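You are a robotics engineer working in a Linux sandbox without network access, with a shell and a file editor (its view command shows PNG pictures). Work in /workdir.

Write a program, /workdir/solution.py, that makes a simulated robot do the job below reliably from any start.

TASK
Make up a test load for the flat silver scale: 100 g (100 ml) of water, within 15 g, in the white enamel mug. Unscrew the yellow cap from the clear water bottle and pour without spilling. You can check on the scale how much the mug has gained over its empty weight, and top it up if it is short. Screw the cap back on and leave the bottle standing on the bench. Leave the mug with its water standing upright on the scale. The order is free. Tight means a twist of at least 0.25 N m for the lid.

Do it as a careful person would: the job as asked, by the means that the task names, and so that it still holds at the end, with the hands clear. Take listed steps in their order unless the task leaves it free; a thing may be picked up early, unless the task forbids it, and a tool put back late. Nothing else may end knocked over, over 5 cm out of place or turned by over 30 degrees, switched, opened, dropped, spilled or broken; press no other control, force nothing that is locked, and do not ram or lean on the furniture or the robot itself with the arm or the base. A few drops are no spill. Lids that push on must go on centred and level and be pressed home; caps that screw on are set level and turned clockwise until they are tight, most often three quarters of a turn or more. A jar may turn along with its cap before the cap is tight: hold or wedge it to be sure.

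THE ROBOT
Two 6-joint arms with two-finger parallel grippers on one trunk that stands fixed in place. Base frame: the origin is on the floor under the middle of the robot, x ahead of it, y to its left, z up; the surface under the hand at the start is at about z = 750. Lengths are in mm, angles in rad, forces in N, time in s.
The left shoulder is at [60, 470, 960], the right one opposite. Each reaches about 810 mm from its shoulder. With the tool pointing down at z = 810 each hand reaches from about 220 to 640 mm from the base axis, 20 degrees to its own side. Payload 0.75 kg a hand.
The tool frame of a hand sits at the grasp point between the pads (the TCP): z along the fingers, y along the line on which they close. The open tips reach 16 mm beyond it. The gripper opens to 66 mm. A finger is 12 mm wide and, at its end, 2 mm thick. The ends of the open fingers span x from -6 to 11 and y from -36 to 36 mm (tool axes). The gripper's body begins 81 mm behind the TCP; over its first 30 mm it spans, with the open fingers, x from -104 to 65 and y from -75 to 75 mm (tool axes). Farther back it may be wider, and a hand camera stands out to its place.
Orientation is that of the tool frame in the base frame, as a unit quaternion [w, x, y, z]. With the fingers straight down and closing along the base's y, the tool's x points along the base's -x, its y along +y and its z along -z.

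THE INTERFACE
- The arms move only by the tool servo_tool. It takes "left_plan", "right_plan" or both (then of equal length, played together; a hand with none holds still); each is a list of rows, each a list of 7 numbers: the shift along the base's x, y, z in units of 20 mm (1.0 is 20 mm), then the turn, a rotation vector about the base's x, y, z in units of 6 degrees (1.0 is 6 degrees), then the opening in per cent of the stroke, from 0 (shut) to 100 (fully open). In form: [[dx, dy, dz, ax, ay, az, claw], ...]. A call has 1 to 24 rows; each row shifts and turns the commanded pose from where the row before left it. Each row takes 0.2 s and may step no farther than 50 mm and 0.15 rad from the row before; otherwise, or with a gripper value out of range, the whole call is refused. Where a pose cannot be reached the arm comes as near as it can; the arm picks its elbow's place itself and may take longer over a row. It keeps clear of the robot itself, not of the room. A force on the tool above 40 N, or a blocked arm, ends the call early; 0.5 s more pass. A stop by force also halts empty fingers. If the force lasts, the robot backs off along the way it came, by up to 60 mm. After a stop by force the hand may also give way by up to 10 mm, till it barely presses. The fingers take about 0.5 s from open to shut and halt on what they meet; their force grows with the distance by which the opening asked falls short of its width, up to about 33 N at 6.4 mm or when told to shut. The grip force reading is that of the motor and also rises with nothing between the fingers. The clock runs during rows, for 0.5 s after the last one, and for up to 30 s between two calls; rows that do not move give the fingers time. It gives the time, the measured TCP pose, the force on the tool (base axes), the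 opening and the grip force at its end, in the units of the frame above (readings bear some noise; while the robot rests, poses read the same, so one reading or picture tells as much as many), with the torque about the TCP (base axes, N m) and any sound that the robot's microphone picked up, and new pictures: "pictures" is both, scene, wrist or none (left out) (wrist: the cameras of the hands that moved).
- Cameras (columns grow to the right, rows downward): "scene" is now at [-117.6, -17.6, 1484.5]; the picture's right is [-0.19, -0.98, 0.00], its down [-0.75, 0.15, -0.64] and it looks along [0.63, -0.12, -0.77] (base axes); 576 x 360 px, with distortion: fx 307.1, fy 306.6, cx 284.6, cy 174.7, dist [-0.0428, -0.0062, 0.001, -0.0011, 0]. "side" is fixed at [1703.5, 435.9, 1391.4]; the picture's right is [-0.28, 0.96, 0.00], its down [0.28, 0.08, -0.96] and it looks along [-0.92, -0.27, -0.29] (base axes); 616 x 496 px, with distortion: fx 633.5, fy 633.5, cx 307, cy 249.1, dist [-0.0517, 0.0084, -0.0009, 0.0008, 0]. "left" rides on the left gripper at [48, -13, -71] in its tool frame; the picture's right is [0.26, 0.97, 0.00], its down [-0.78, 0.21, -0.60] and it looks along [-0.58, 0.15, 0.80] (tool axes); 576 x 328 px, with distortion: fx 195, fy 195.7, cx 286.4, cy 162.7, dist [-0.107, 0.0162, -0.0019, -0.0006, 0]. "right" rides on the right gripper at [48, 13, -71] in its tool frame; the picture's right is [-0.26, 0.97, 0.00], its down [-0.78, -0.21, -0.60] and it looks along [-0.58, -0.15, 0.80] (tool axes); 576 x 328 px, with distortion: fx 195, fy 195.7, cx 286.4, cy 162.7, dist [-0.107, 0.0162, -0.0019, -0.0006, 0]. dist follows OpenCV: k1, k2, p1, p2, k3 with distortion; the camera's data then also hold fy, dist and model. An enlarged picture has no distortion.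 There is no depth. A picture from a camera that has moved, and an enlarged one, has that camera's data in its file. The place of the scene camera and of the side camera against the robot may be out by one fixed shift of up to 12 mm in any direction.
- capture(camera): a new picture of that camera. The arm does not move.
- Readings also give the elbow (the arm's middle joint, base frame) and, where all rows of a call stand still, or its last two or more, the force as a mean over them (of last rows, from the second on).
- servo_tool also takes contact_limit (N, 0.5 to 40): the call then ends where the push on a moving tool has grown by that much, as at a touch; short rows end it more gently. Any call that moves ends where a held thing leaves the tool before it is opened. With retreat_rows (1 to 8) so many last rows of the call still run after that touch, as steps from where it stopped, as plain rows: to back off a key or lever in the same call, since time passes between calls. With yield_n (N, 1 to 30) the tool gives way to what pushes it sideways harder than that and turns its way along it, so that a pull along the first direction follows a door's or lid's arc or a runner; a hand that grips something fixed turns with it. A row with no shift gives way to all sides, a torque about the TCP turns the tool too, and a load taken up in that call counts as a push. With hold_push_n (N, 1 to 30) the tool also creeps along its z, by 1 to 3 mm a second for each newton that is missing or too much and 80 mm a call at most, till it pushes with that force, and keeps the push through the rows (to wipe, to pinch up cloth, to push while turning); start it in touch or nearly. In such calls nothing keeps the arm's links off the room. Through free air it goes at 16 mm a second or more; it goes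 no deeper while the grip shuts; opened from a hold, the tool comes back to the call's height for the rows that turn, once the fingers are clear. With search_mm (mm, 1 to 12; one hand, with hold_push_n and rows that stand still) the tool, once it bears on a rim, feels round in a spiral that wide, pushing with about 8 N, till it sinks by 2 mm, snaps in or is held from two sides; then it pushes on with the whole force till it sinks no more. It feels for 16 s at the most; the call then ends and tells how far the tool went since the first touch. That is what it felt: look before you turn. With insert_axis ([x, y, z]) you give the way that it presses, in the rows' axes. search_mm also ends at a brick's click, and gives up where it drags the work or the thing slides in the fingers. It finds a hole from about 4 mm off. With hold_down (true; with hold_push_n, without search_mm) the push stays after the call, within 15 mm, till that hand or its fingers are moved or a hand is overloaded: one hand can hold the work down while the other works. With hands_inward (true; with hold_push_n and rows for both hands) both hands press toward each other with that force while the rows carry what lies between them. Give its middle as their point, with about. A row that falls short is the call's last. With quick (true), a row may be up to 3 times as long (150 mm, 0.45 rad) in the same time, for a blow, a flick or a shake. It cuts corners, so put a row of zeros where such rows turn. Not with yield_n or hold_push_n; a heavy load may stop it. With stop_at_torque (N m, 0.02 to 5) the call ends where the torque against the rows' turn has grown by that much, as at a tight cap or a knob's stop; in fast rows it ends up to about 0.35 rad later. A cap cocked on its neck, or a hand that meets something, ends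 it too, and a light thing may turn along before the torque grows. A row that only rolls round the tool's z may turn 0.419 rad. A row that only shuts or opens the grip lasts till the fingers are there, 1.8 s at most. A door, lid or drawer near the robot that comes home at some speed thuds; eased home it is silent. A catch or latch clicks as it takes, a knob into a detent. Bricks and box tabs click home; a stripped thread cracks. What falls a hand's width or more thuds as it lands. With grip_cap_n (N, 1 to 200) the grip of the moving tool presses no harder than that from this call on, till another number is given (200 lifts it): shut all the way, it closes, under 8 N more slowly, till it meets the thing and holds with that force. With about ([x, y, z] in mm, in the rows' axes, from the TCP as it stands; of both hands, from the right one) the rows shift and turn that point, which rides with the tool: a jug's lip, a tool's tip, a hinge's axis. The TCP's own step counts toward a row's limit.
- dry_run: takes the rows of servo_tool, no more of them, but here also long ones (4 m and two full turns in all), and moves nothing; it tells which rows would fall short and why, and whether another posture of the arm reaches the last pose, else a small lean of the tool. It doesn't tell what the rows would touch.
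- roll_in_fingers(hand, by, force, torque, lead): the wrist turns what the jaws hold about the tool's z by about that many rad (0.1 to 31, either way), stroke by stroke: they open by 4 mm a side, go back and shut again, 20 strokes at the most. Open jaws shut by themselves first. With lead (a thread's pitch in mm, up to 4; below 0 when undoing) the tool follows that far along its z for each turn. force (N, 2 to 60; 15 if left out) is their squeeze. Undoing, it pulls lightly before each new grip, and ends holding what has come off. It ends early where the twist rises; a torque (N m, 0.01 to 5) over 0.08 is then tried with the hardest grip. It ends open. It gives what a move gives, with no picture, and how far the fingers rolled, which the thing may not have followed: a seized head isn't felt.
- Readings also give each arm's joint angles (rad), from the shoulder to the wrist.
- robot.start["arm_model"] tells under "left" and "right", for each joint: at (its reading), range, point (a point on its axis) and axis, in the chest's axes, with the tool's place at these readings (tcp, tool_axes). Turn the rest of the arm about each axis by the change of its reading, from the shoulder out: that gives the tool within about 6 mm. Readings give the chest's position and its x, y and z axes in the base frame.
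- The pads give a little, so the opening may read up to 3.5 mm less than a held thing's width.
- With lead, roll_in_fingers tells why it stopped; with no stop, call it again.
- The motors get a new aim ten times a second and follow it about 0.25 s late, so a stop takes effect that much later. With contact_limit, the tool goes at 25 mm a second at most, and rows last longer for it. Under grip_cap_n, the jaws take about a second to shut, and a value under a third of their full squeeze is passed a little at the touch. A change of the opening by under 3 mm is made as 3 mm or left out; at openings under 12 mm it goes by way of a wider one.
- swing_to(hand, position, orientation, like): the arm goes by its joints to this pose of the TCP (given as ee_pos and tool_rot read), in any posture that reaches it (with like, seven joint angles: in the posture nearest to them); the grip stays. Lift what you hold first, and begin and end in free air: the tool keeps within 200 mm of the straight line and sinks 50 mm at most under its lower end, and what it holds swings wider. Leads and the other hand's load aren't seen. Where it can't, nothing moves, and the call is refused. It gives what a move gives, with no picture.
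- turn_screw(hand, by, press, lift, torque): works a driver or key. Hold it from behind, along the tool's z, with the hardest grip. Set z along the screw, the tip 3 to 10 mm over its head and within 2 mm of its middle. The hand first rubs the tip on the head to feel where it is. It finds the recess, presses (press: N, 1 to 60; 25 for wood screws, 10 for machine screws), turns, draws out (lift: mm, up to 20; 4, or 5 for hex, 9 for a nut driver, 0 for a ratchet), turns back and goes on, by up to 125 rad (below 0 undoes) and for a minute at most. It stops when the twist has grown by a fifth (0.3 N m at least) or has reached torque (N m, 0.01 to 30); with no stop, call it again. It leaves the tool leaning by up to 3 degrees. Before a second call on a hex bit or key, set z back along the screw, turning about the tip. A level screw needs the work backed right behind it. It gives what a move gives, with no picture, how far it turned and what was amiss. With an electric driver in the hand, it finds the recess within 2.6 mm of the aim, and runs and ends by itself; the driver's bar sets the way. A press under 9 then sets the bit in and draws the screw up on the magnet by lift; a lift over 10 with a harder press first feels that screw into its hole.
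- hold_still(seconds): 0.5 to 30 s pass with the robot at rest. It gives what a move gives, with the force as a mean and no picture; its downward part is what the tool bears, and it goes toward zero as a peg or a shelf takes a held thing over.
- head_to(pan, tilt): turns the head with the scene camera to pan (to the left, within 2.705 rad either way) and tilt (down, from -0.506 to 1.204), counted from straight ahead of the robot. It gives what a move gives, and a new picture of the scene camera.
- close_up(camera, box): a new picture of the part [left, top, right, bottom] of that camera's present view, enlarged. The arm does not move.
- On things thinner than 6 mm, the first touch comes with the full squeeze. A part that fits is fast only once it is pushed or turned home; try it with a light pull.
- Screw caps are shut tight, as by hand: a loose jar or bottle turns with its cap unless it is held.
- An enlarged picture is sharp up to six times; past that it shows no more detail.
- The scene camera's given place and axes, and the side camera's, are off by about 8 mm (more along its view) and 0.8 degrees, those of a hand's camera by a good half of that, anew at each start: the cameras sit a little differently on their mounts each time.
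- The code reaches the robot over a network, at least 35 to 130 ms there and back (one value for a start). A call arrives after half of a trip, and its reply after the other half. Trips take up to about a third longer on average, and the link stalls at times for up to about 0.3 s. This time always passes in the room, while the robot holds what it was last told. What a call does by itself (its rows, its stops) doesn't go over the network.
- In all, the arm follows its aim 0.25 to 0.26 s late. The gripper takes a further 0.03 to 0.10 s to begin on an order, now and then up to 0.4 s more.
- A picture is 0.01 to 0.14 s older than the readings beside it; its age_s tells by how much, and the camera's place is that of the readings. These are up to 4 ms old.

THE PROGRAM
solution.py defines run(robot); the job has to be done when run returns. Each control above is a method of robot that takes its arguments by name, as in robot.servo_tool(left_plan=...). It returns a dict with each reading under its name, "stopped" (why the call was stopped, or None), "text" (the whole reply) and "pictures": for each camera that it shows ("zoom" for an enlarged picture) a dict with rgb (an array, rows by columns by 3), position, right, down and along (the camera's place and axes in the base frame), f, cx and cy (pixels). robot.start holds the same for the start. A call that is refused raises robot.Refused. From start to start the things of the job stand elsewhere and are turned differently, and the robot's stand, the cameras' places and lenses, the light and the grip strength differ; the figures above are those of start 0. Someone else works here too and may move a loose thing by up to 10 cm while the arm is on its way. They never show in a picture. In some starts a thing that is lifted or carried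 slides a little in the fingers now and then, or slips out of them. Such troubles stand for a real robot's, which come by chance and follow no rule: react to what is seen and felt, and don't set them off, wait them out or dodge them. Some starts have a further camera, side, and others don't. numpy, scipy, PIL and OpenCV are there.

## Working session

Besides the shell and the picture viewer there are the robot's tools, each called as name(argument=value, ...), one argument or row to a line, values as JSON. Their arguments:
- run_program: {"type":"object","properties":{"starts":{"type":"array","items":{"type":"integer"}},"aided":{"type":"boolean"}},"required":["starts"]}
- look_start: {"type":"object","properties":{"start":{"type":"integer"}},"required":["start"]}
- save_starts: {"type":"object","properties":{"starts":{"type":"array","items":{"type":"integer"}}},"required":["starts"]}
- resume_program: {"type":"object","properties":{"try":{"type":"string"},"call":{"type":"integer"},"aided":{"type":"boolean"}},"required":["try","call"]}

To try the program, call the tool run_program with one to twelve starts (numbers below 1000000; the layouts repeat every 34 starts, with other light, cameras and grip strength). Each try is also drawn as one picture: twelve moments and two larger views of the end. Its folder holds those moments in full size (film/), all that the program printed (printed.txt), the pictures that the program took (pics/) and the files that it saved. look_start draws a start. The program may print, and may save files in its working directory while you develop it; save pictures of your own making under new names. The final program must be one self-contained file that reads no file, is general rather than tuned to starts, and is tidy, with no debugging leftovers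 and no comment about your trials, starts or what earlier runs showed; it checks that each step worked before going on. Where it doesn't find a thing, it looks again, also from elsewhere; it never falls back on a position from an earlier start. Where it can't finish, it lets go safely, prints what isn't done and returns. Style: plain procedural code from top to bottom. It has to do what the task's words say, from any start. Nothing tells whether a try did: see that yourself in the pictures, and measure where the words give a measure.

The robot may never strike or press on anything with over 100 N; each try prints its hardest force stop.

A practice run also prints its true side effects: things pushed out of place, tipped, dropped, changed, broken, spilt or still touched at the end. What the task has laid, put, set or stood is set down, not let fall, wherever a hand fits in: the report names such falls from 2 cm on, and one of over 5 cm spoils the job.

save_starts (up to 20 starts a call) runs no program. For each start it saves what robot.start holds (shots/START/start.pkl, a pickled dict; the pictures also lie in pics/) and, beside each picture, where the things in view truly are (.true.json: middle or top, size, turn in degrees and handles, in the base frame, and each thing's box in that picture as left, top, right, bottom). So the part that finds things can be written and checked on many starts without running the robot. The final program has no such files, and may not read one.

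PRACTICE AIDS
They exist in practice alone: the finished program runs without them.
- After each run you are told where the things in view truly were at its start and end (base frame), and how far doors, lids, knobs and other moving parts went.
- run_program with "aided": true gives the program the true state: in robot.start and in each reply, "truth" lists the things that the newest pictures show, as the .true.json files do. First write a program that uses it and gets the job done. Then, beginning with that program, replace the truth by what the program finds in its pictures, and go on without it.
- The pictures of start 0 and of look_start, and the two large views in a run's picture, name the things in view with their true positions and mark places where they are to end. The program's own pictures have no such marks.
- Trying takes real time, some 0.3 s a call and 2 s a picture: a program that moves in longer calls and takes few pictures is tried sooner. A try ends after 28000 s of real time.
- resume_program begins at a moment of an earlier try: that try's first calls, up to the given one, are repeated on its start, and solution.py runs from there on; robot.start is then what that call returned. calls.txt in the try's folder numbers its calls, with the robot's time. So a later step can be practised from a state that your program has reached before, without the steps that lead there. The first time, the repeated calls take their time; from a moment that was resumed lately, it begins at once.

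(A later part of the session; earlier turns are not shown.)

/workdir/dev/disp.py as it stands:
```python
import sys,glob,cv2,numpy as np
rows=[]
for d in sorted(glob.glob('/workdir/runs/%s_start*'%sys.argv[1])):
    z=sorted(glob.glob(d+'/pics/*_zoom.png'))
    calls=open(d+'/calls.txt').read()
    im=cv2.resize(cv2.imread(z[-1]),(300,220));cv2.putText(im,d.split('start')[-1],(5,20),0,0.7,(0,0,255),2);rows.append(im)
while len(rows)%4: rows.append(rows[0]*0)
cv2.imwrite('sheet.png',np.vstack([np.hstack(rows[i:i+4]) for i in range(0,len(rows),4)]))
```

View /workdir/dev/sheet.png

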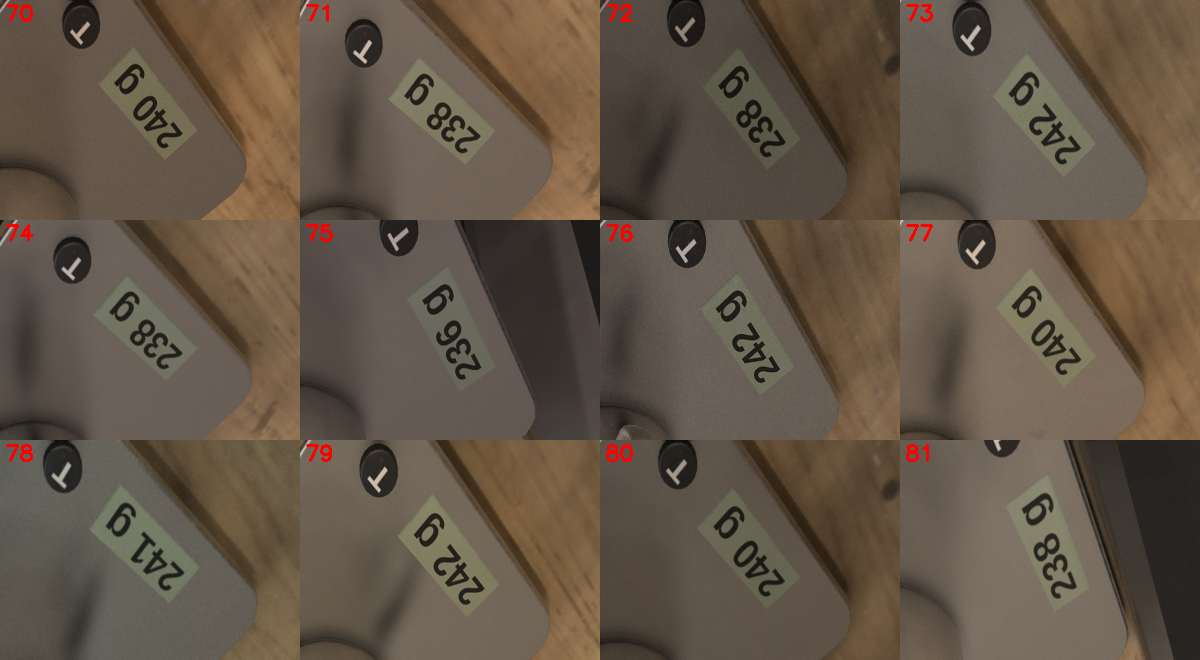

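View /workdir/runs/049_start79/film.png

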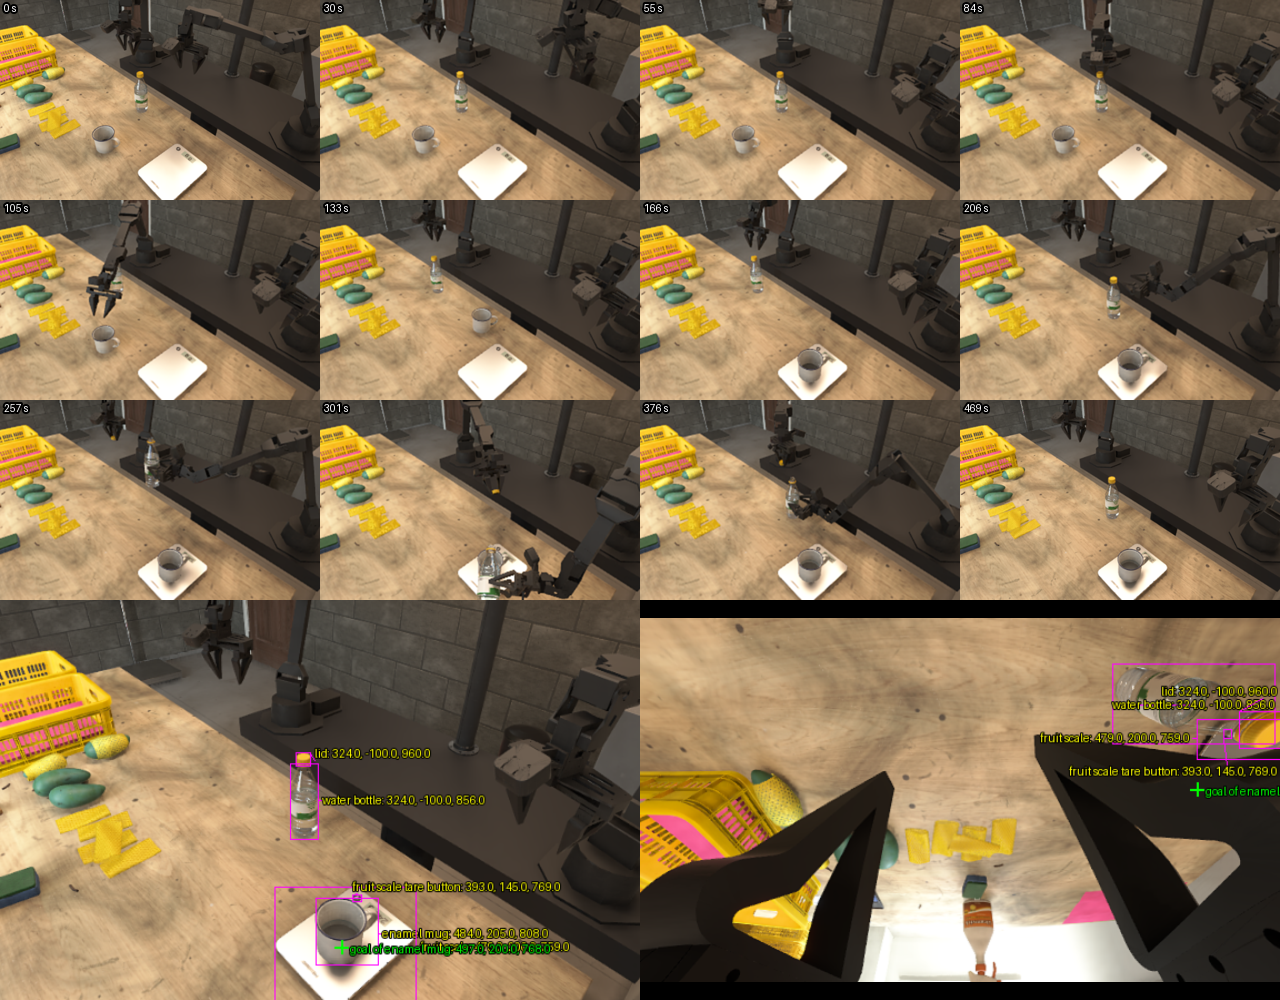

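run_program(
  starts=[20482,31533,42584,53635,64686,75737,86788,97839,108890,119941,130992,142043],
)

```text
start 20482: the program ran to its end; ended at 377 s after 344 calls; force stops 0; side effects: none; picture: runs/050_start20482/film.png
truly, at the start (base frame, mm): water bottle middle [340.0, -447.0, 856.0], turned -129.0 degrees; enamel mug middle [292.0, -97.0, 790.0], turned 143.0 degrees; fruit scale pan top [398.0, 71.0, 768.0], turned -90.0 degrees; lid middle [340.0, -447.0, 960.0], turned -129.0 degrees; foam sleeve middle [645.0, -387.0, 758.0], its own corners [[588.0, -348.0, 757.0], [579.0, -405.0, 761.0], [702.0, -426.0, 758.0], [711.0, -368.0, 759.0]], 100% lying open; foam sleeve middle [660.0, -310.0, 770.0], its own corners [[610.0, -356.0, 773.0], [663.0, -378.0, 775.0], [711.0, -264.0, 766.0], [658.0, -242.0, 771.0]], 100% lying open
truly, at the end (base frame, mm): water bottle middle [306.0, -136.0, 856.0], turned -73.0 degrees; enamel mug middle [402.0, 87.0, 808.0], turned 162.0 degrees; fruit scale pan top [398.0, 71.0, 768.0], turned -90.0 degrees; lid middle [306.0, -136.0, 960.0], turned -34.0 degrees; foam sleeve middle [645.0, -387.0, 758.0], its own corners [[588.0, -348.0, 757.0], [579.0, -405.0, 761.0], [702.0, -426.0, 758.0], [711.0, -368.0, 759.0]], 100% lying open
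truly, parts that move: fruit scale tare button slides from 0 (shut) to 2 (open) mm: -0 at the start, -0 to -0 on the way, -0 at the end
The mug on the scale has gained 99 g, and the bottle stands shut.

start 31533: the program ran to its end; ended at 387 s after 351 calls; force stops 0; side effects: none; picture: runs/050_start31533/film.png
truly, at the start (base frame, mm): water bottle middle [318.0, -37.0, 856.0], turned -68.0 degrees; enamel mug middle [495.0, 41.0, 790.0], turned 12.0 degrees; fruit scale pan top [396.0, 250.0, 768.0], turned -90.0 degrees; lid middle [318.0, -37.0, 960.0], turned -68.0 degrees; fruit scale tare button middle [292.0, 195.0, 769.0], slid to -0.0 (shut 0.0, open 2.0); fruit scale middle [378.0, 250.0, 759.0], turned -90.0 degrees
truly, at the end (base frame, mm): water bottle middle [307.0, -100.0, 856.0], turned -70.0 degrees; enamel mug middle [409.0, 252.0, 808.0], turned 20.0 degrees; fruit scale pan top [396.0, 250.0, 768.0], turned -90.0 degrees; lid middle [307.0, -100.0, 960.0], turned -33.0 degrees; fruit scale middle [378.0, 250.0, 759.0], turned -90.0 degrees; fruit scale tare button middle [292.0, 195.0, 769.0], slid to -0.0 (shut 0.0, open 2.0)
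truly, parts that move: fruit scale tare button slides from 0 (shut) to 2 (open) mm: -0 at the start, -0 to -0 on the way, -0 at the end
The mug on the scale has gained 100 g, and the bottle stands shut.

start 42584: the program ran to its end; ended at 441 s after 385 calls; force stops 0; side effects: none; picture: runs/050_start42584/film.png
truly, at the start (base frame, mm): water bottle middle [352.0, -324.0, 856.0], turned -68.0 degrees; enamel mug middle [507.0, -154.0, 790.0], turned -164.0 degrees; fruit scale pan top [448.0, 56.0, 768.0], turned -90.0 degrees; lid middle [352.0, -324.0, 960.0], turned -68.0 degrees
truly, at the end (base frame, mm): water bottle middle [306.0, -106.0, 856.0], turned -37.0 degrees; enamel mug middle [440.0, 60.0, 808.0], turned -159.0 degrees; fruit scale pan top [448.0, 56.0, 768.0], turned -90.0 degrees; lid middle [306.0, -106.0, 960.0], turned 6.0 degrees
truly, parts that move: fruit scale tare button slides from 0 (shut) to 2 (open) mm: -0 at the start, -0 to -0 on the way, -0 at the end
Trouble: the mug is not where it was
The mug on the scale has gained 97 g, and the bottle stands shut.

start 53635: the program ran to its end; ended at 756 s after 606 calls; force stops 0; side effects: none; picture: runs/050_start53635/film.png
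truly, at the start (base frame, mm): water bottle middle [453.0, -209.0, 856.0], turned 16.0 degrees; enamel mug middle [599.0, -68.0, 790.0], turned -29.0 degrees; fruit scale pan top [531.0, 200.0, 768.0], turned -90.0 degrees; lid middle [453.0, -209.0, 960.0], turned 16.0 degrees; fruit scale tare button middle [427.0, 145.0, 769.0], slid to -0.0 (shut 0.0, open 2.0); fruit scale middle [513.0, 200.0, 759.0], turned -90.0 degrees
truly, at the end (base frame, mm): water bottle middle [318.0, -104.0, 856.0], turned 81.0 degrees; enamel mug middle [544.0, 201.0, 808.0], turned 21.0 degrees; fruit scale pan top [531.0, 200.0, 768.0], turned -90.0 degrees; lid middle [318.0, -104.0, 960.0], turned 146.0 degrees; fruit scale tare button middle [427.0, 145.0, 769.0], slid to -0.0 (shut 0.0, open 2.0); fruit scale middle [513.0, 200.0, 759.0], turned -90.0 degrees; foam sleeve middle [645.0, -437.0, 758.0], its own corners [[588.0, -398.0, 757.0], [579.0, -455.0, 761.0], [702.0, -476.0, 758.0], [711.0, -418.0, 759.0]], 100% lying open
truly, parts that move: fruit scale tare button slides from 0 (shut) to 2 (open) mm: -0 at the start, -0 to -0 on the way, -0 at the end
Trouble: the mug is not where it was
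Trouble: the bottle slid in the left hand
The mug on the scale has gained 97 g, and the bottle stands shut.

start 64686: the program ran to its end; ended at 414 s after 365 calls; force stops 0; side effects: none; picture: runs/050_start64686/film.png
truly, at the start (base frame, mm): water bottle middle [369.0, -135.0, 856.0], turned -98.0 degrees; enamel mug middle [298.0, 97.0, 790.0], turned -55.0 degrees; fruit scale pan top [346.0, 300.0, 768.0], turned -90.0 degrees; lid middle [369.0, -135.0, 960.0], turned -98.0 degrees; fruit scale tare button middle [242.0, 245.0, 769.0], slid to -0.0 (shut 0.0, open 2.0); fruit scale middle [328.0, 300.0, 759.0], turned -90.0 degrees
truly, at the end (base frame, mm): water bottle middle [320.0, -102.0, 856.0], turned -91.0 degrees; enamel mug middle [359.0, 291.0, 808.0], turned -34.0 degrees; fruit scale pan top [346.0, 300.0, 768.0], turned -90.0 degrees; lid middle [320.0, -102.0, 960.0], turned -59.0 degrees; fruit scale middle [328.0, 300.0, 759.0], turned -90.0 degrees; fruit scale tare button middle [242.0, 245.0, 769.0], slid to -0.0 (shut 0.0, open 2.0)
truly, parts that move: fruit scale tare button slides from 0 (shut) to 2 (open) mm: -0 at the start, -0 to -0 on the way, -0 at the end; left packing bench drawer slides from 0 (shut) to 885 (open) mm: 0 at the start, 0 to 0 on the way, 0 at the end
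The mug on the scale has gained 97 g, and the bottle stands shut.

start 75737: the program ran to its end; ended at 396 s after 342 calls; force stops 0; side effects: none; picture: runs/050_start75737/film.png
truly, at the start (base frame, mm): water bottle middle [482.0, -305.0, 856.0], turned -78.0 degrees; enamel mug middle [396.0, -101.0, 790.0], turned -22.0 degrees; fruit scale pan top [448.0, 147.0, 768.0], turned -90.0 degrees; lid middle [482.0, -305.0, 960.0], turned -78.0 degrees; fruit scale tare button middle [344.0, 92.0, 769.0], slid to -0.0 (shut 0.0, open 2.0); fruit scale middle [430.0, 147.0, 759.0], turned -90.0 degrees
truly, at the end (base frame, mm): water bottle middle [314.0, -95.0, 856.0], turned -41.0 degrees; enamel mug middle [461.0, 143.0, 808.0], turned 5.0 degrees; fruit scale pan top [448.0, 147.0, 768.0], turned -90.0 degrees; lid middle [314.0, -95.0, 960.0], turned 0.0 degrees; fruit scale middle [430.0, 147.0, 759.0], turned -90.0 degrees; fruit scale tare button middle [344.0, 92.0, 769.0], slid to -0.0 (shut 0.0, open 2.0)
truly, parts that move: fruit scale tare button slides from 0 (shut) to 2 (open) mm: -0 at the start, -0 to -0 on the way, -0 at the end; left packing bench drawer slides from 0 (shut) to 885 (open) mm: 0 at the start, 0 to 0 on the way, 0 at the end
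The mug on the scale has gained 101 g, and the bottle stands shut.

start 86788: the program ran to its end; ended at 813 s after 648 calls; force stops 0; side effects: none; picture: runs/050_start86788/film.png
truly, at the start (base frame, mm): water bottle middle [494.0, -164.0, 856.0], turned 143.0 degrees; enamel mug middle [575.0, 75.0, 790.0], turned -57.0 degrees; fruit scale pan top [576.0, 250.0, 768.0], turned -90.0 degrees; lid middle [494.0, -164.0, 960.0], turned 143.0 degrees; fruit scale tare button middle [472.0, 195.0, 769.0], slid to -0.0 (shut 0.0, open 2.0); fruit scale middle [558.0, 250.0, 759.0], turned -90.0 degrees
truly, at the end (base frame, mm): water bottle middle [325.0, -103.0, 856.0], turned 179.0 degrees; enamel mug middle [583.0, 229.0, 808.0], turned -42.0 degrees; fruit scale pan top [576.0, 250.0, 768.0], turned -90.0 degrees; lid middle [325.0, -103.0, 960.0], turned -56.0 degrees; fruit scale tare button middle [472.0, 195.0, 769.0], slid to -0.0 (shut 0.0, open 2.0); fruit scale middle [558.0, 250.0, 759.0], turned -90.0 degrees
truly, parts that move: fruit scale tare button slides from 0 (shut) to 2 (open) mm: -0 at the start, -0 to -0 on the way, -0 at the end
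Trouble: the bottle slid in the left hand
Trouble: the bottle slipped out of the left hand
The mug on the scale has gained 99 g, and the bottle stands shut.

start 97839: the program ran to its end; ended at 413 s after 374 calls; force stops 0; side effects: none; picture: runs/050_start97839/film.png
truly, at the start (base frame, mm): water bottle middle [424.0, -319.0, 856.0], turned -152.0 degrees; enamel mug middle [572.0, -100.0, 790.0], turned 148.0 degrees; fruit scale pan top [448.0, 86.0, 768.0], turned -90.0 degrees; lid middle [424.0, -319.0, 960.0], turned -152.0 degrees; fruit scale tare button middle [344.0, 31.0, 769.0], slid to -0.0 (shut 0.0, open 2.0); fruit scale middle [430.0, 86.0, 759.0], turned -90.0 degrees
truly, at the end (base frame, mm): water bottle middle [310.0, -94.0, 856.0], turned -117.0 degrees; enamel mug middle [451.0, 93.0, 808.0], turned -171.0 degrees; fruit scale pan top [448.0, 86.0, 768.0], turned -90.0 degrees; lid middle [310.0, -94.0, 960.0], turned -73.0 degrees
truly, parts that move: fruit scale tare button slides from 0 (shut) to 2 (open) mm: -0 at the start, -0 to -0 on the way, -0 at the end
The mug on the scale has gained 100 g, and the bottle stands shut.

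start 108890: the program ran to its end; ended at 839 s after 661 calls; force stops 0; side effects: none; picture: runs/050_start108890/film.png
truly, at the start (base frame, mm): water bottle middle [511.0, -20.0, 856.0], turned 61.0 degrees; enamel mug middle [558.0, 126.0, 790.0], turned -40.0 degrees; fruit scale pan top [577.0, 300.0, 768.0], turned -90.0 degrees; fitted sleeve middle [494.0, -705.0, 782.0], its own corners [[438.0, -692.0, 783.0], [444.0, -738.0, 773.0], [549.0, -736.0, 775.0], [545.0, -671.0, 792.0]], 100% lying open; large sleeved mango middle [494.0, -705.0, 782.0], turned 6.0 degrees; lid middle [511.0, -20.0, 960.0], turned 61.0 degrees; fruit scale tare button middle [473.0, 245.0, 769.0], slid to -0.0 (shut 0.0, open 2.0); small sleeved mango middle [686.0, -708.0, 777.0], turned -172.0 degrees; large green mango middle [671.0, -594.0, 781.0], turned 9.0 degrees; fitted sleeve middle [686.0, -709.0, 777.0], its own corners [[746.0, -723.0, 768.0], [742.0, -683.0, 779.0], [629.0, -699.0, 783.0], [635.0, -740.0, 774.0]], 90% lying open; medium green mango middle [657.0, -491.0, 778.0], turned -12.0 degrees
truly, at the end (base frame, mm): water bottle middle [312.0, -108.0, 856.0], turned 115.0 degrees; enamel mug middle [582.0, 290.0, 808.0], turned -24.0 degrees; fruit scale pan top [577.0, 300.0, 768.0], turned -90.0 degrees; lid middle [312.0, -108.0, 960.0], turned -112.0 degrees; fruit scale tare button middle [473.0, 245.0, 769.0], slid to -0.0 (shut 0.0, open 2.0); fruit scale middle [559.0, 300.0, 759.0], turned -90.0 degrees
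truly, parts that move: fruit scale tare button slides from 0 (shut) to 2 (open) mm: -0 at the start, -0 to -0 on the way, -0 at the end
Trouble: the bottle slid in the left hand
Trouble: the bottle slid in the left hand
The mug on the scale has gained 96 g, and the bottle stands shut.

start 119941: the program ran to its end; ended at 440 s after 353 calls; force stops 0; side effects: none; picture: runs/050_start119941/film.png
truly, at the start (base frame, mm): water bottle middle [315.0, -101.0, 856.0], turned -110.0 degrees; enamel mug middle [580.0, 30.0, 790.0], turned 148.0 degrees; fruit scale pan top [448.0, 253.0, 768.0], turned -90.0 degrees; lid middle [315.0, -101.0, 960.0], turned -110.0 degrees; fruit scale tare button middle [344.0, 198.0, 769.0], slid to -0.0 (shut 0.0, open 2.0); fruit scale middle [430.0, 253.0, 759.0], turned -90.0 degrees
truly, at the end (base frame, mm): water bottle middle [317.0, -96.0, 856.0], turned -106.0 degrees; enamel mug middle [437.0, 264.0, 808.0], turned 152.0 degrees; fruit scale pan top [448.0, 253.0, 768.0], turned -90.0 degrees; lid middle [317.0, -96.0, 960.0], turned -63.0 degrees; fruit scale middle [430.0, 253.0, 759.0], turned -90.0 degrees; fruit scale tare button middle [344.0, 198.0, 769.0], slid to -0.0 (shut 0.0, open 2.0)
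truly, parts that move: fruit scale tare button slides from 0 (shut) to 2 (open) mm: -0 at the start, -0 to -0 on the way, -0 at the end
Trouble: the mug is not where it was
The mug on the scale has gained 96 g, and the bottle stands shut.

start 130992: the program ran to its end; ended at 420 s after 374 calls; force stops 0; side effects: none; picture: runs/050_start130992/film.png
truly, at the start (base frame, mm): water bottle middle [229.0, -135.0, 856.0], turned 34.0 degrees; enamel mug middle [395.0, 15.0, 790.0], turned 175.0 degrees; fruit scale pan top [350.0, 200.0, 768.0], turned -90.0 degrees; lid middle [229.0, -135.0, 960.0], turned 34.0 degrees; fruit scale tare button middle [246.0, 145.0, 769.0], slid to -0.0 (shut 0.0, open 2.0); fruit scale middle [332.0, 200.0, 759.0], turned -90.0 degrees
truly, at the end (base frame, mm): water bottle middle [366.0, -113.0, 856.0], turned 40.0 degrees; enamel mug middle [343.0, 198.0, 808.0], turned -170.0 degrees; fruit scale pan top [350.0, 200.0, 768.0], turned -90.0 degrees; lid middle [366.0, -113.0, 960.0], turned 90.0 degrees; fruit scale middle [332.0, 200.0, 759.0], turned -90.0 degrees; fruit scale tare button middle [246.0, 145.0, 769.0], slid to -0.0 (shut 0.0, open 2.0); foam sleeve middle [645.0, -437.0, 758.0], its own corners [[588.0, -398.0, 757.0], [579.0, -455.0, 761.0], [702.0, -476.0, 758.0], [711.0, -418.0, 759.0]], 100% lying open
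truly, parts that move: fruit scale tare button slides from 0 (shut) to 2 (open) mm: -0 at the start, -0 to -0 on the way, -0 at the end
The mug on the scale has gained 101 g, and the bottle stands shut.

start 142043: the program ran to its end; ended at 413 s after 353 calls; force stops 0; side effects: none; picture: runs/050_start142043/film.png
truly, at the start (base frame, mm): water bottle middle [403.0, -213.0, 856.0], turned 108.0 degrees; enamel mug middle [412.0, 50.0, 790.0], turned -111.0 degrees; fruit scale pan top [398.0, 229.0, 768.0], turned -90.0 degrees; lid middle [403.0, -213.0, 960.0], turned 108.0 degrees; fruit scale tare button middle [294.0, 174.0, 769.0], slid to -0.0 (shut 0.0, open 2.0); fruit scale middle [380.0, 229.0, 759.0], turned -90.0 degrees
truly, at the end (base frame, mm): water bottle middle [310.0, -95.0, 856.0], turned 125.0 degrees; enamel mug middle [407.0, 216.0, 808.0], turned -40.0 degrees; fruit scale pan top [398.0, 229.0, 768.0], turned -90.0 degrees; lid middle [310.0, -95.0, 960.0], turned 170.0 degrees; fruit scale middle [380.0, 229.0, 759.0], turned -90.0 degrees; fruit scale tare button middle [294.0, 174.0, 769.0], slid to -0.0 (shut 0.0, open 2.0)
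truly, parts that move: fruit scale tare button slides from 0 (shut) to 2 (open) mm: -0 at the start, -0 to -0 on the way, -0 at the end
The mug on the scale has gained 98 g, and the bottle stands shut.
```

```bash
cd /workdir/dev; python3 disp.py 050; for s in 86788 108890 53635; do echo == $s; cat ../runs/050_start$s/printed.txt; done; sed -n 150,200p ../runs/050_start86788/calls.txt | cut -c1-150
```

```text
== 86788
Trouble: the bottle slid in the left hand
Trouble: the bottle slipped out of the left hand
The mug on the scale has gained 99 g, and the bottle stands shut.
== 108890
Trouble: the bottle slid in the left hand
Trouble: the bottle slid in the left hand
The mug on the scale has gained 96 g, and the bottle stands shut.
== 53635
Trouble: the mug is not where it was
Trouble: the bottle slid in the left hand
The mug on the scale has gained 97 g, and the bottle stands shut.
150 212.4 s servo_tool
151 213.1 s servo_tool
152 213.9 s servo_tool
153 214.6 s servo_tool
154 215.4 s servo_tool
155 216.5 s servo_tool
156 218.1 s servo_tool
157 219.4 s servo_tool
158 220.2 s servo_tool
159 225.8 s servo_tool
160 227.5 s servo_tool
161 228.4 s servo_tool
162 228.4 s close_up
163 229.2 s servo_tool
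164 231.8 s servo_tool
165 232.5 s servo_tool
166 233.5 s servo_tool
167 234.2 s servo_tool
168 235.4 s servo_tool
169 237.9 s hold_still
170 238.7 s servo_tool
171 238.7 s close_up
172 238.8 s close_up
173 240.4 s servo_tool
174 241.3 s servo_tool
175 242.1 s servo_tool
176 243.0 s servo_tool
177 243.8 s servo_tool
178 244.7 s servo_tool
179 245.7 s servo_tool
180 246.7 s servo_tool
181 247.6 s servo_tool
182 253.0 s servo_tool
183 255.2 s servo_tool
184 255.9 s servo_tool
185 256.9 s servo_tool
186 257.6 s servo_tool
187 258.8 s servo_tool
188 260.2 s servo_tool
189 261.1 s servo_tool
190 266.7 s servo_tool
191 270.6 s servo_tool
192 271.5 s servo_tool
193 272.2 s servo_tool
194 272.3 s close_up
195 273.3 s servo_tool
196 273.3 s close_up
197 274.7 s servo_tool
198 275.5 s servo_tool
199 276.2 s servo_tool
200 277.4 s servo_tool
```

View /workdir/dev/sheet.png

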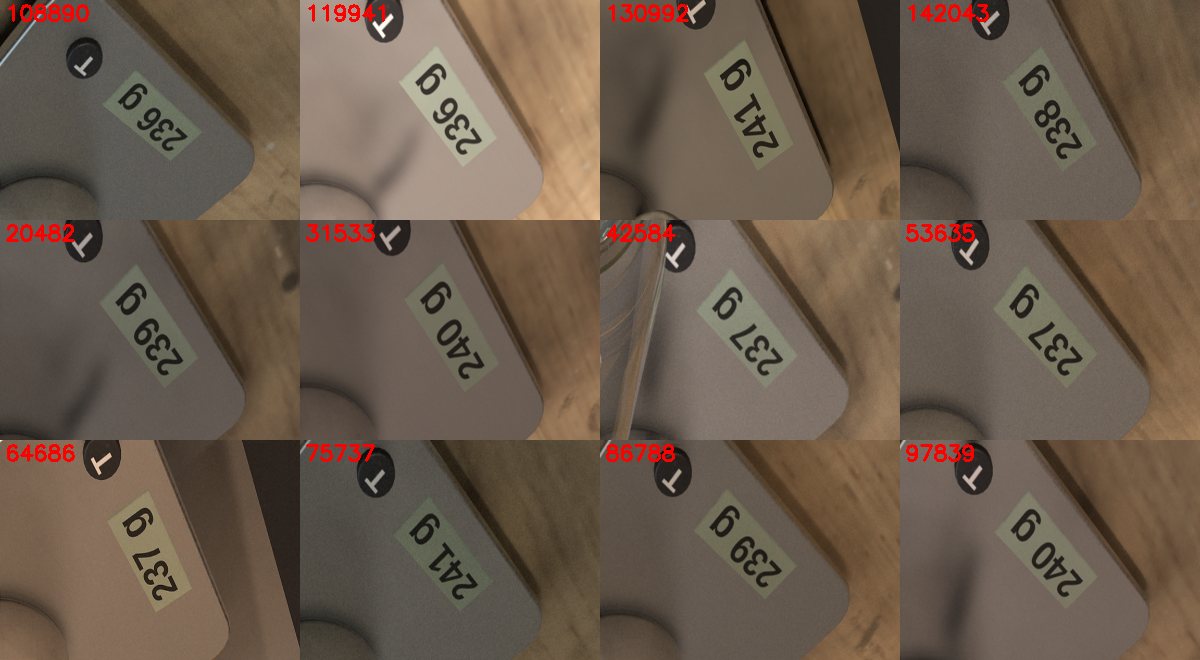

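View /workdir/runs/050_start86788/film.png

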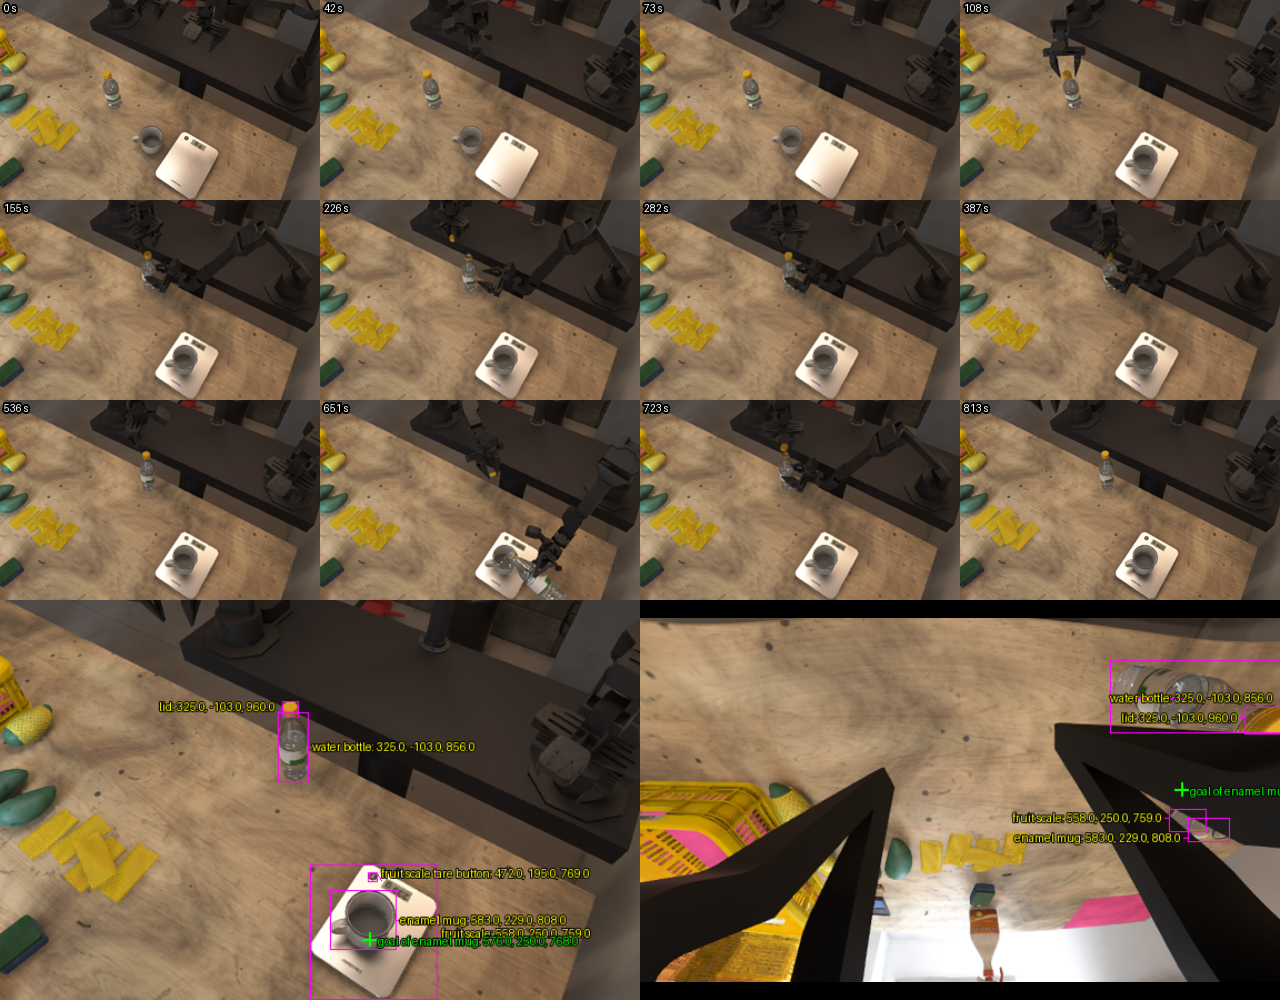

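```bash
cd /workdir/runs; cat 033*/printed.txt 037*/printed.txt 038*/printed.txt 041*/printed.txt 048*/printed.txt 049*/printed.txt 050*/printed.txt | grep -v "gained" | sed 's/\[.*//' | sort | uniq -c | sort -rn
```

```text
      9 Trouble: the mug is not where it was
      9 Trouble: the cap is not on the bottle
      7 Trouble: the bottle slid in the left hand
      4 Trouble: the left arm was stopped: stopped in row 22 (left hand): the force on the tool passed its limit at 40 N (the readings are from after the stop); the commanded pose is now the measured one
      2 Trouble: the bottle slipped out of the left hand
      1 Trouble: the left arm was stopped: stopped in row 21 (left hand): the force on the tool passed its limit at 40 N (the readings are from after the stop); the commanded pose is now the measured one
      1 Trouble: the left arm was stopped: stopped in row 20 (left hand): the force on the tool passed its limit at 40 N (the readings are from after the stop); the commanded pose is now the measured one
      1 The hands could not be cleared: the left arm was stopped: stopped in row 22 (left hand): the force on the tool passed its limit at 40 N (the readings are from after the stop); the commanded pose is now the measured one
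```

run_program(
  starts=[153094,164145,175196,186247,197298,208349,219400,230451,241502,252553,263604,274655],
)

```text
start 153094: the program ran to its end; ended at 405 s after 339 calls; force stops 0; side effects: none; picture: runs/051_start153094/film.png
truly, at the start (base frame, mm): water bottle middle [357.0, -118.0, 856.0], turned 67.0 degrees; enamel mug middle [571.0, 199.0, 790.0], turned -99.0 degrees; fruit scale pan top [448.0, 372.0, 768.0], turned -90.0 degrees; lid middle [357.0, -118.0, 960.0], turned 67.0 degrees; fruit scale tare button middle [344.0, 317.0, 769.0], slid to -0.0 (shut 0.0, open 2.0); fruit scale middle [430.0, 372.0, 759.0], turned -90.0 degrees
truly, at the end (base frame, mm): water bottle middle [323.0, -95.0, 856.0], turned 74.0 degrees; enamel mug middle [452.0, 358.0, 808.0], turned -87.0 degrees; fruit scale pan top [448.0, 372.0, 768.0], turned -90.0 degrees; fruit scale tare button middle [344.0, 317.0, 769.0], slid to -0.0 (shut 0.0, open 2.0); lid middle [323.0, -95.0, 960.0], turned 119.0 degrees; fruit scale middle [430.0, 372.0, 759.0], turned -90.0 degrees
truly, parts that move: fruit scale tare button slides from 0 (shut) to 2 (open) mm: -0 at the start, -0 to -0 on the way, -0 at the end
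The mug on the scale has gained 98 g, and the bottle stands shut.

start 164145: the program ran to its end; ended at 409 s after 341 calls; force stops 0; side effects: none; picture: runs/051_start164145/film.png
truly, at the start (base frame, mm): water bottle middle [455.0, -187.0, 856.0], turned -169.0 degrees; enamel mug middle [596.0, 162.0, 790.0], turned -100.0 degrees; fruit scale pan top [498.0, 329.0, 768.0], turned -90.0 degrees; lid middle [455.0, -187.0, 960.0], turned -169.0 degrees; fruit scale tare button middle [394.0, 274.0, 769.0], slid to -0.0 (shut 0.0, open 2.0); fruit scale middle [480.0, 329.0, 759.0], turned -90.0 degrees
truly, at the end (base frame, mm): water bottle middle [318.0, -93.0, 856.0], turned -150.0 degrees; enamel mug middle [499.0, 317.0, 808.0], turned -88.0 degrees; fruit scale pan top [498.0, 329.0, 768.0], turned -90.0 degrees; lid middle [318.0, -93.0, 960.0], turned -109.0 degrees; fruit scale tare button middle [394.0, 274.0, 769.0], slid to -0.0 (shut 0.0, open 2.0); fruit scale middle [480.0, 329.0, 759.0], turned -90.0 degrees
truly, parts that move: fruit scale tare button slides from 0 (shut) to 2 (open) mm: -0 at the start, -0 to -0 on the way, -0 at the end
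The mug on the scale has gained 96 g, and the bottle stands shut.

start 175196: the program ran to its end; ended at 373 s after 334 calls; force stops 0; side effects: none; picture: runs/051_start175196/film.png
truly, at the start (base frame, mm): water bottle middle [408.0, -147.0, 856.0], turned -82.0 degrees; enamel mug middle [499.0, -13.0, 790.0], turned -55.0 degrees; fruit scale pan top [448.0, 173.0, 768.0], turned -90.0 degrees; lid middle [408.0, -147.0, 960.0], turned -82.0 degrees; fruit scale tare button middle [344.0, 118.0, 769.0], slid to -0.0 (shut 0.0, open 2.0); fruit scale middle [430.0, 173.0, 759.0], turned -90.0 degrees
truly, at the end (base frame, mm): water bottle middle [319.0, -95.0, 856.0], turned -62.0 degrees; enamel mug middle [455.0, 159.0, 808.0], turned -44.0 degrees; fruit scale pan top [448.0, 173.0, 768.0], turned -90.0 degrees; lid middle [319.0, -95.0, 960.0], turned -32.0 degrees; fruit scale middle [430.0, 173.0, 759.0], turned -90.0 degrees; fruit scale tare button middle [344.0, 118.0, 769.0], slid to -0.0 (shut 0.0, open 2.0)
truly, parts that move: fruit scale tare button slides from 0 (shut) to 2 (open) mm: -0 at the start, -0 to -0 on the way, -0 at the end
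The mug on the scale has gained 100 g, and the bottle stands shut.

start 186247: the program ran to its end; ended at 941 s after 738 calls; force stops 0; side effects: none; picture: runs/051_start186247/film.png
truly, at the start (base frame, mm): water bottle middle [469.0, -177.0, 856.0], turned -51.0 degrees; enamel mug middle [430.0, -1.0, 790.0], turned 145.0 degrees; fruit scale pan top [455.0, 200.0, 768.0], turned -90.0 degrees; lid middle [469.0, -177.0, 960.0], turned -51.0 degrees; fruit scale tare button middle [351.0, 145.0, 769.0], slid to -0.0 (shut 0.0, open 2.0); fruit scale middle [437.0, 200.0, 759.0], turned -90.0 degrees
truly, at the end (base frame, mm): water bottle middle [329.0, -114.0, 856.0], turned -2.0 degrees; enamel mug middle [443.0, 211.0, 808.0], turned 162.0 degrees; fruit scale pan top [455.0, 200.0, 768.0], turned -90.0 degrees; lid middle [329.0, -114.0, 960.0], turned -109.0 degrees; fruit scale middle [437.0, 200.0, 759.0], turned -90.0 degrees; fruit scale tare button middle [351.0, 145.0, 769.0], slid to -0.0 (shut 0.0, open 2.0)
truly, parts that move: fruit scale tare button slides from 0 (shut) to 2 (open) mm: -0 at the start, -0 to -0 on the way, -0 at the end
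Trouble: the bottle slid in the left hand
Trouble: the bottle slid in the left hand
The mug on the scale has gained 97 g, and the bottle stands shut.

start 197298: the program ran to its end; ended at 399 s after 352 calls; force stops 0; side effects: none; picture: runs/051_start197298/film.png
truly, at the start (base frame, mm): water bottle middle [507.0, -166.0, 856.0], turned -129.0 degrees; enamel mug middle [561.0, 2.0, 790.0], turned -18.0 degrees; fruit scale pan top [448.0, 244.0, 768.0], turned -90.0 degrees; lid middle [507.0, -166.0, 960.0], turned -129.0 degrees; fruit scale tare button middle [344.0, 189.0, 769.0], slid to -0.0 (shut 0.0, open 2.0); fruit scale middle [430.0, 244.0, 759.0], turned -90.0 degrees
truly, at the end (base frame, mm): water bottle middle [325.0, -98.0, 856.0], turned -92.0 degrees; enamel mug middle [470.0, 246.0, 808.0], turned -2.0 degrees; fruit scale pan top [448.0, 244.0, 768.0], turned -90.0 degrees; lid middle [325.0, -98.0, 960.0], turned -60.0 degrees; fruit scale middle [430.0, 244.0, 759.0], turned -90.0 degrees; fruit scale tare button middle [344.0, 189.0, 769.0], slid to -0.0 (shut 0.0, open 2.0)
truly, parts that move: fruit scale tare button slides from 0 (shut) to 2 (open) mm: -0 at the start, -0 to -0 on the way, -0 at the end
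The mug on the scale has gained 101 g, and the bottle stands shut.

start 208349: the program ran to its end; ended at 390 s after 344 calls; force stops 0; side effects: none; picture: runs/051_start208349/film.png
truly, at the start (base frame, mm): water bottle middle [239.0, -126.0, 856.0], turned -101.0 degrees; enamel mug middle [419.0, 46.0, 790.0], turned -104.0 degrees; fruit scale pan top [365.0, 300.0, 768.0], turned -90.0 degrees; lid middle [239.0, -126.0, 960.0], turned -101.0 degrees; fruit scale tare button middle [261.0, 245.0, 769.0], slid to -0.0 (shut 0.0, open 2.0); fruit scale middle [347.0, 300.0, 759.0], turned -90.0 degrees
truly, at the end (base frame, mm): water bottle middle [324.0, -89.0, 856.0], turned -103.0 degrees; enamel mug middle [371.0, 284.0, 808.0], turned -82.0 degrees; fruit scale pan top [365.0, 300.0, 768.0], turned -90.0 degrees; lid middle [324.0, -89.0, 960.0], turned -61.0 degrees; fruit scale middle [347.0, 300.0, 759.0], turned -90.0 degrees; fruit scale tare button middle [261.0, 245.0, 769.0], slid to -0.0 (shut 0.0, open 2.0); foam sleeve middle [645.0, -337.0, 758.0], its own corners [[588.0, -298.0, 757.0], [579.0, -355.0, 761.0], [702.0, -376.0, 758.0], [711.0, -318.0, 759.0]], 100% lying open
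truly, parts that move: fruit scale tare button slides from 0 (shut) to 2 (open) mm: -0 at the start, -0 to -0 on the way, -0 at the end
The mug on the scale has gained 103 g, and the bottle stands shut.

start 219400: the program ran to its end; ended at 433 s after 387 calls; force stops 0; side effects: none; picture: runs/051_start219400/film.png
truly, at the start (base frame, mm): water bottle middle [481.0, -84.0, 856.0], turned -42.0 degrees; enamel mug middle [365.0, 70.0, 790.0], turned -65.0 degrees; fruit scale pan top [448.0, 329.0, 768.0], turned -90.0 degrees; lid middle [481.0, -84.0, 960.0], turned -42.0 degrees; fruit scale tare button middle [344.0, 274.0, 769.0], slid to -0.0 (shut 0.0, open 2.0); fruit scale middle [430.0, 329.0, 759.0], turned -90.0 degrees
truly, at the end (base frame, mm): water bottle middle [308.0, -97.0, 856.0], turned -31.0 degrees; enamel mug middle [459.0, 319.0, 808.0], turned -39.0 degrees; fruit scale pan top [448.0, 329.0, 768.0], turned -90.0 degrees; lid middle [308.0, -97.0, 960.0], turned 164.0 degrees; fruit scale tare button middle [344.0, 274.0, 769.0], slid to -0.0 (shut 0.0, open 2.0); fruit scale middle [430.0, 329.0, 759.0], turned -90.0 degrees
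truly, parts that move: fruit scale tare button slides from 0 (shut) to 2 (open) mm: -0 at the start, -0 to -0 on the way, -0 at the end
The mug on the scale has gained 102 g, and the bottle stands shut.

start 230451: the program ran to its end; ended at 456 s after 397 calls; force stops 0; side effects: none; picture: runs/051_start230451/film.png
truly, at the start (base frame, mm): water bottle middle [351.0, -221.0, 856.0], turned -91.0 degrees; enamel mug middle [336.0, 12.0, 790.0], turned 145.0 degrees; fruit scale pan top [440.0, 250.0, 768.0], turned -90.0 degrees; lid middle [351.0, -221.0, 960.0], turned -91.0 degrees; fruit scale tare button middle [336.0, 195.0, 769.0], slid to -0.0 (shut 0.0, open 2.0); fruit scale middle [422.0, 250.0, 759.0], turned -90.0 degrees
truly, at the end (base frame, mm): water bottle middle [314.0, -97.0, 856.0], turned -75.0 degrees; enamel mug middle [428.0, 254.0, 808.0], turned 167.0 degrees; fruit scale pan top [440.0, 250.0, 768.0], turned -90.0 degrees; lid middle [314.0, -97.0, 960.0], turned -33.0 degrees; fruit scale middle [422.0, 250.0, 759.0], turned -90.0 degrees; fruit scale tare button middle [336.0, 195.0, 769.0], slid to -0.0 (shut 0.0, open 2.0)
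truly, parts that move: fruit scale tare button slides from 0 (shut) to 2 (open) mm: -0 at the start, -0 to -0 on the way, -0 at the end; left packing bench drawer slides from 0 (shut) to 885 (open) mm: 0 at the start, 0 to 0 on the way, 0 at the end
Trouble: the mug is not where it was
The mug on the scale has gained 101 g, and the bottle stands shut.

start 241502: the program ran to its end; ended at 395 s after 338 calls; force stops 0; side effects: none; picture: runs/051_start241502/film.png
truly, at the start (base frame, mm): water bottle middle [396.0, -175.0, 856.0], turned -65.0 degrees; enamel mug middle [335.0, -19.0, 790.0], turned 63.0 degrees; fruit scale pan top [401.0, 250.0, 768.0], turned -90.0 degrees; lid middle [396.0, -175.0, 960.0], turned -65.0 degrees; fruit scale tare button middle [297.0, 195.0, 769.0], slid to -0.0 (shut 0.0, open 2.0); fruit scale middle [383.0, 250.0, 759.0], turned -90.0 degrees
truly, at the end (base frame, mm): water bottle middle [312.0, -99.0, 856.0], turned -55.0 degrees; enamel mug middle [399.0, 260.0, 808.0], turned 94.0 degrees; fruit scale pan top [401.0, 250.0, 768.0], turned -90.0 degrees; lid middle [312.0, -99.0, 960.0], turned -11.0 degrees; fruit scale middle [383.0, 250.0, 759.0], turned -90.0 degrees; fruit scale tare button middle [297.0, 195.0, 769.0], slid to -0.0 (shut 0.0, open 2.0)
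truly, parts that move: fruit scale tare button slides from 0 (shut) to 2 (open) mm: -0 at the start, -0 to -0 on the way, -0 at the end
The mug on the scale has gained 98 g, and the bottle stands shut.

start 252553: the program ran to its end; ended at 440 s after 364 calls; force stops 0; side effects: none; picture: runs/051_start252553/film.png
truly, at the start (base frame, mm): water bottle middle [447.0, -164.0, 856.0], turned 25.0 degrees; enamel mug middle [349.0, 49.0, 790.0], turned -10.0 degrees; fruit scale pan top [448.0, 205.0, 768.0], turned -90.0 degrees; lid middle [447.0, -164.0, 960.0], turned 25.0 degrees; fruit scale tare button middle [344.0, 150.0, 769.0], slid to -0.0 (shut 0.0, open 2.0); fruit scale middle [430.0, 205.0, 759.0], turned -90.0 degrees
truly, at the end (base frame, mm): water bottle middle [315.0, -87.0, 856.0], turned 39.0 degrees; enamel mug middle [455.0, 213.0, 808.0], turned 35.0 degrees; fruit scale pan top [448.0, 205.0, 768.0], turned -90.0 degrees; lid middle [315.0, -87.0, 960.0], turned 83.0 degrees; fruit scale middle [430.0, 205.0, 759.0], turned -90.0 degrees; fruit scale tare button middle [344.0, 150.0, 769.0], slid to -0.0 (shut 0.0, open 2.0)
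truly, parts that move: fruit scale tare button slides from 0 (shut) to 2 (open) mm: -0 at the start, -0 to -0 on the way, -0 at the end
The mug on the scale has gained 97 g, and the bottle stands shut.

start 263604: the program ran to its end; ended at 388 s after 345 calls; force stops 0; side effects: none; picture: runs/051_start263604/film.png
truly, at the start (base frame, mm): water bottle middle [528.0, -153.0, 856.0], turned 46.0 degrees; enamel mug middle [584.0, 47.0, 790.0], turned 62.0 degrees; fruit scale pan top [498.0, 264.0, 768.0], turned -90.0 degrees; lid middle [528.0, -153.0, 960.0], turned 46.0 degrees; fruit scale tare button middle [394.0, 209.0, 769.0], slid to -0.0 (shut 0.0, open 2.0); fruit scale middle [480.0, 264.0, 759.0], turned -90.0 degrees
truly, at the end (base frame, mm): water bottle middle [316.0, -97.0, 856.0], turned 85.0 degrees; enamel mug middle [503.0, 270.0, 808.0], turned 77.0 degrees; fruit scale pan top [498.0, 264.0, 768.0], turned -90.0 degrees; lid middle [316.0, -97.0, 960.0], turned 124.0 degrees; fruit scale tare button middle [394.0, 209.0, 769.0], slid to -0.0 (shut 0.0, open 2.0); fruit scale middle [480.0, 264.0, 759.0], turned -90.0 degrees
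truly, parts that move: fruit scale tare button slides from 0 (shut) to 2 (open) mm: -0 at the start, -0 to -0 on the way, -0 at the end
The mug on the scale has gained 97 g, and the bottle stands shut.

start 274655: the program ran to its end; ended at 486 s after 402 calls; force stops 0; side effects: none; picture: runs/051_start274655/film.png
truly, at the start (base frame, mm): water bottle middle [683.0, -209.0, 856.0], turned -74.0 degrees; enamel mug middle [483.0, 44.0, 790.0], turned -173.0 degrees; fruit scale pan top [592.0, 200.0, 768.0], turned -90.0 degrees; lid middle [683.0, -209.0, 960.0], turned -74.0 degrees; fruit scale tare button middle [488.0, 145.0, 769.0], slid to -0.0 (shut 0.0, open 2.0)
truly, at the end (base frame, mm): water bottle middle [312.0, -92.0, 856.0], turned -34.0 degrees; enamel mug middle [583.0, 196.0, 808.0], turned -154.0 degrees; fruit scale pan top [592.0, 200.0, 768.0], turned -90.0 degrees; lid middle [312.0, -92.0, 960.0], turned -11.0 degrees; fruit scale tare button middle [488.0, 145.0, 769.0], slid to -0.0 (shut 0.0, open 2.0)
truly, parts that move: fruit scale tare button slides from 0 (shut) to 2 (open) mm: -0 at the start, -0 to -0 on the way, -0 at the end; spray bottle trigger turns from 0 (shut) to 20 (open) degrees: -0 at the start, -0 to -0 on the way, -0 at the end
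Trouble: the mug is not where it was
The mug on the scale has gained 99 g, and the bottle stands shut.
```

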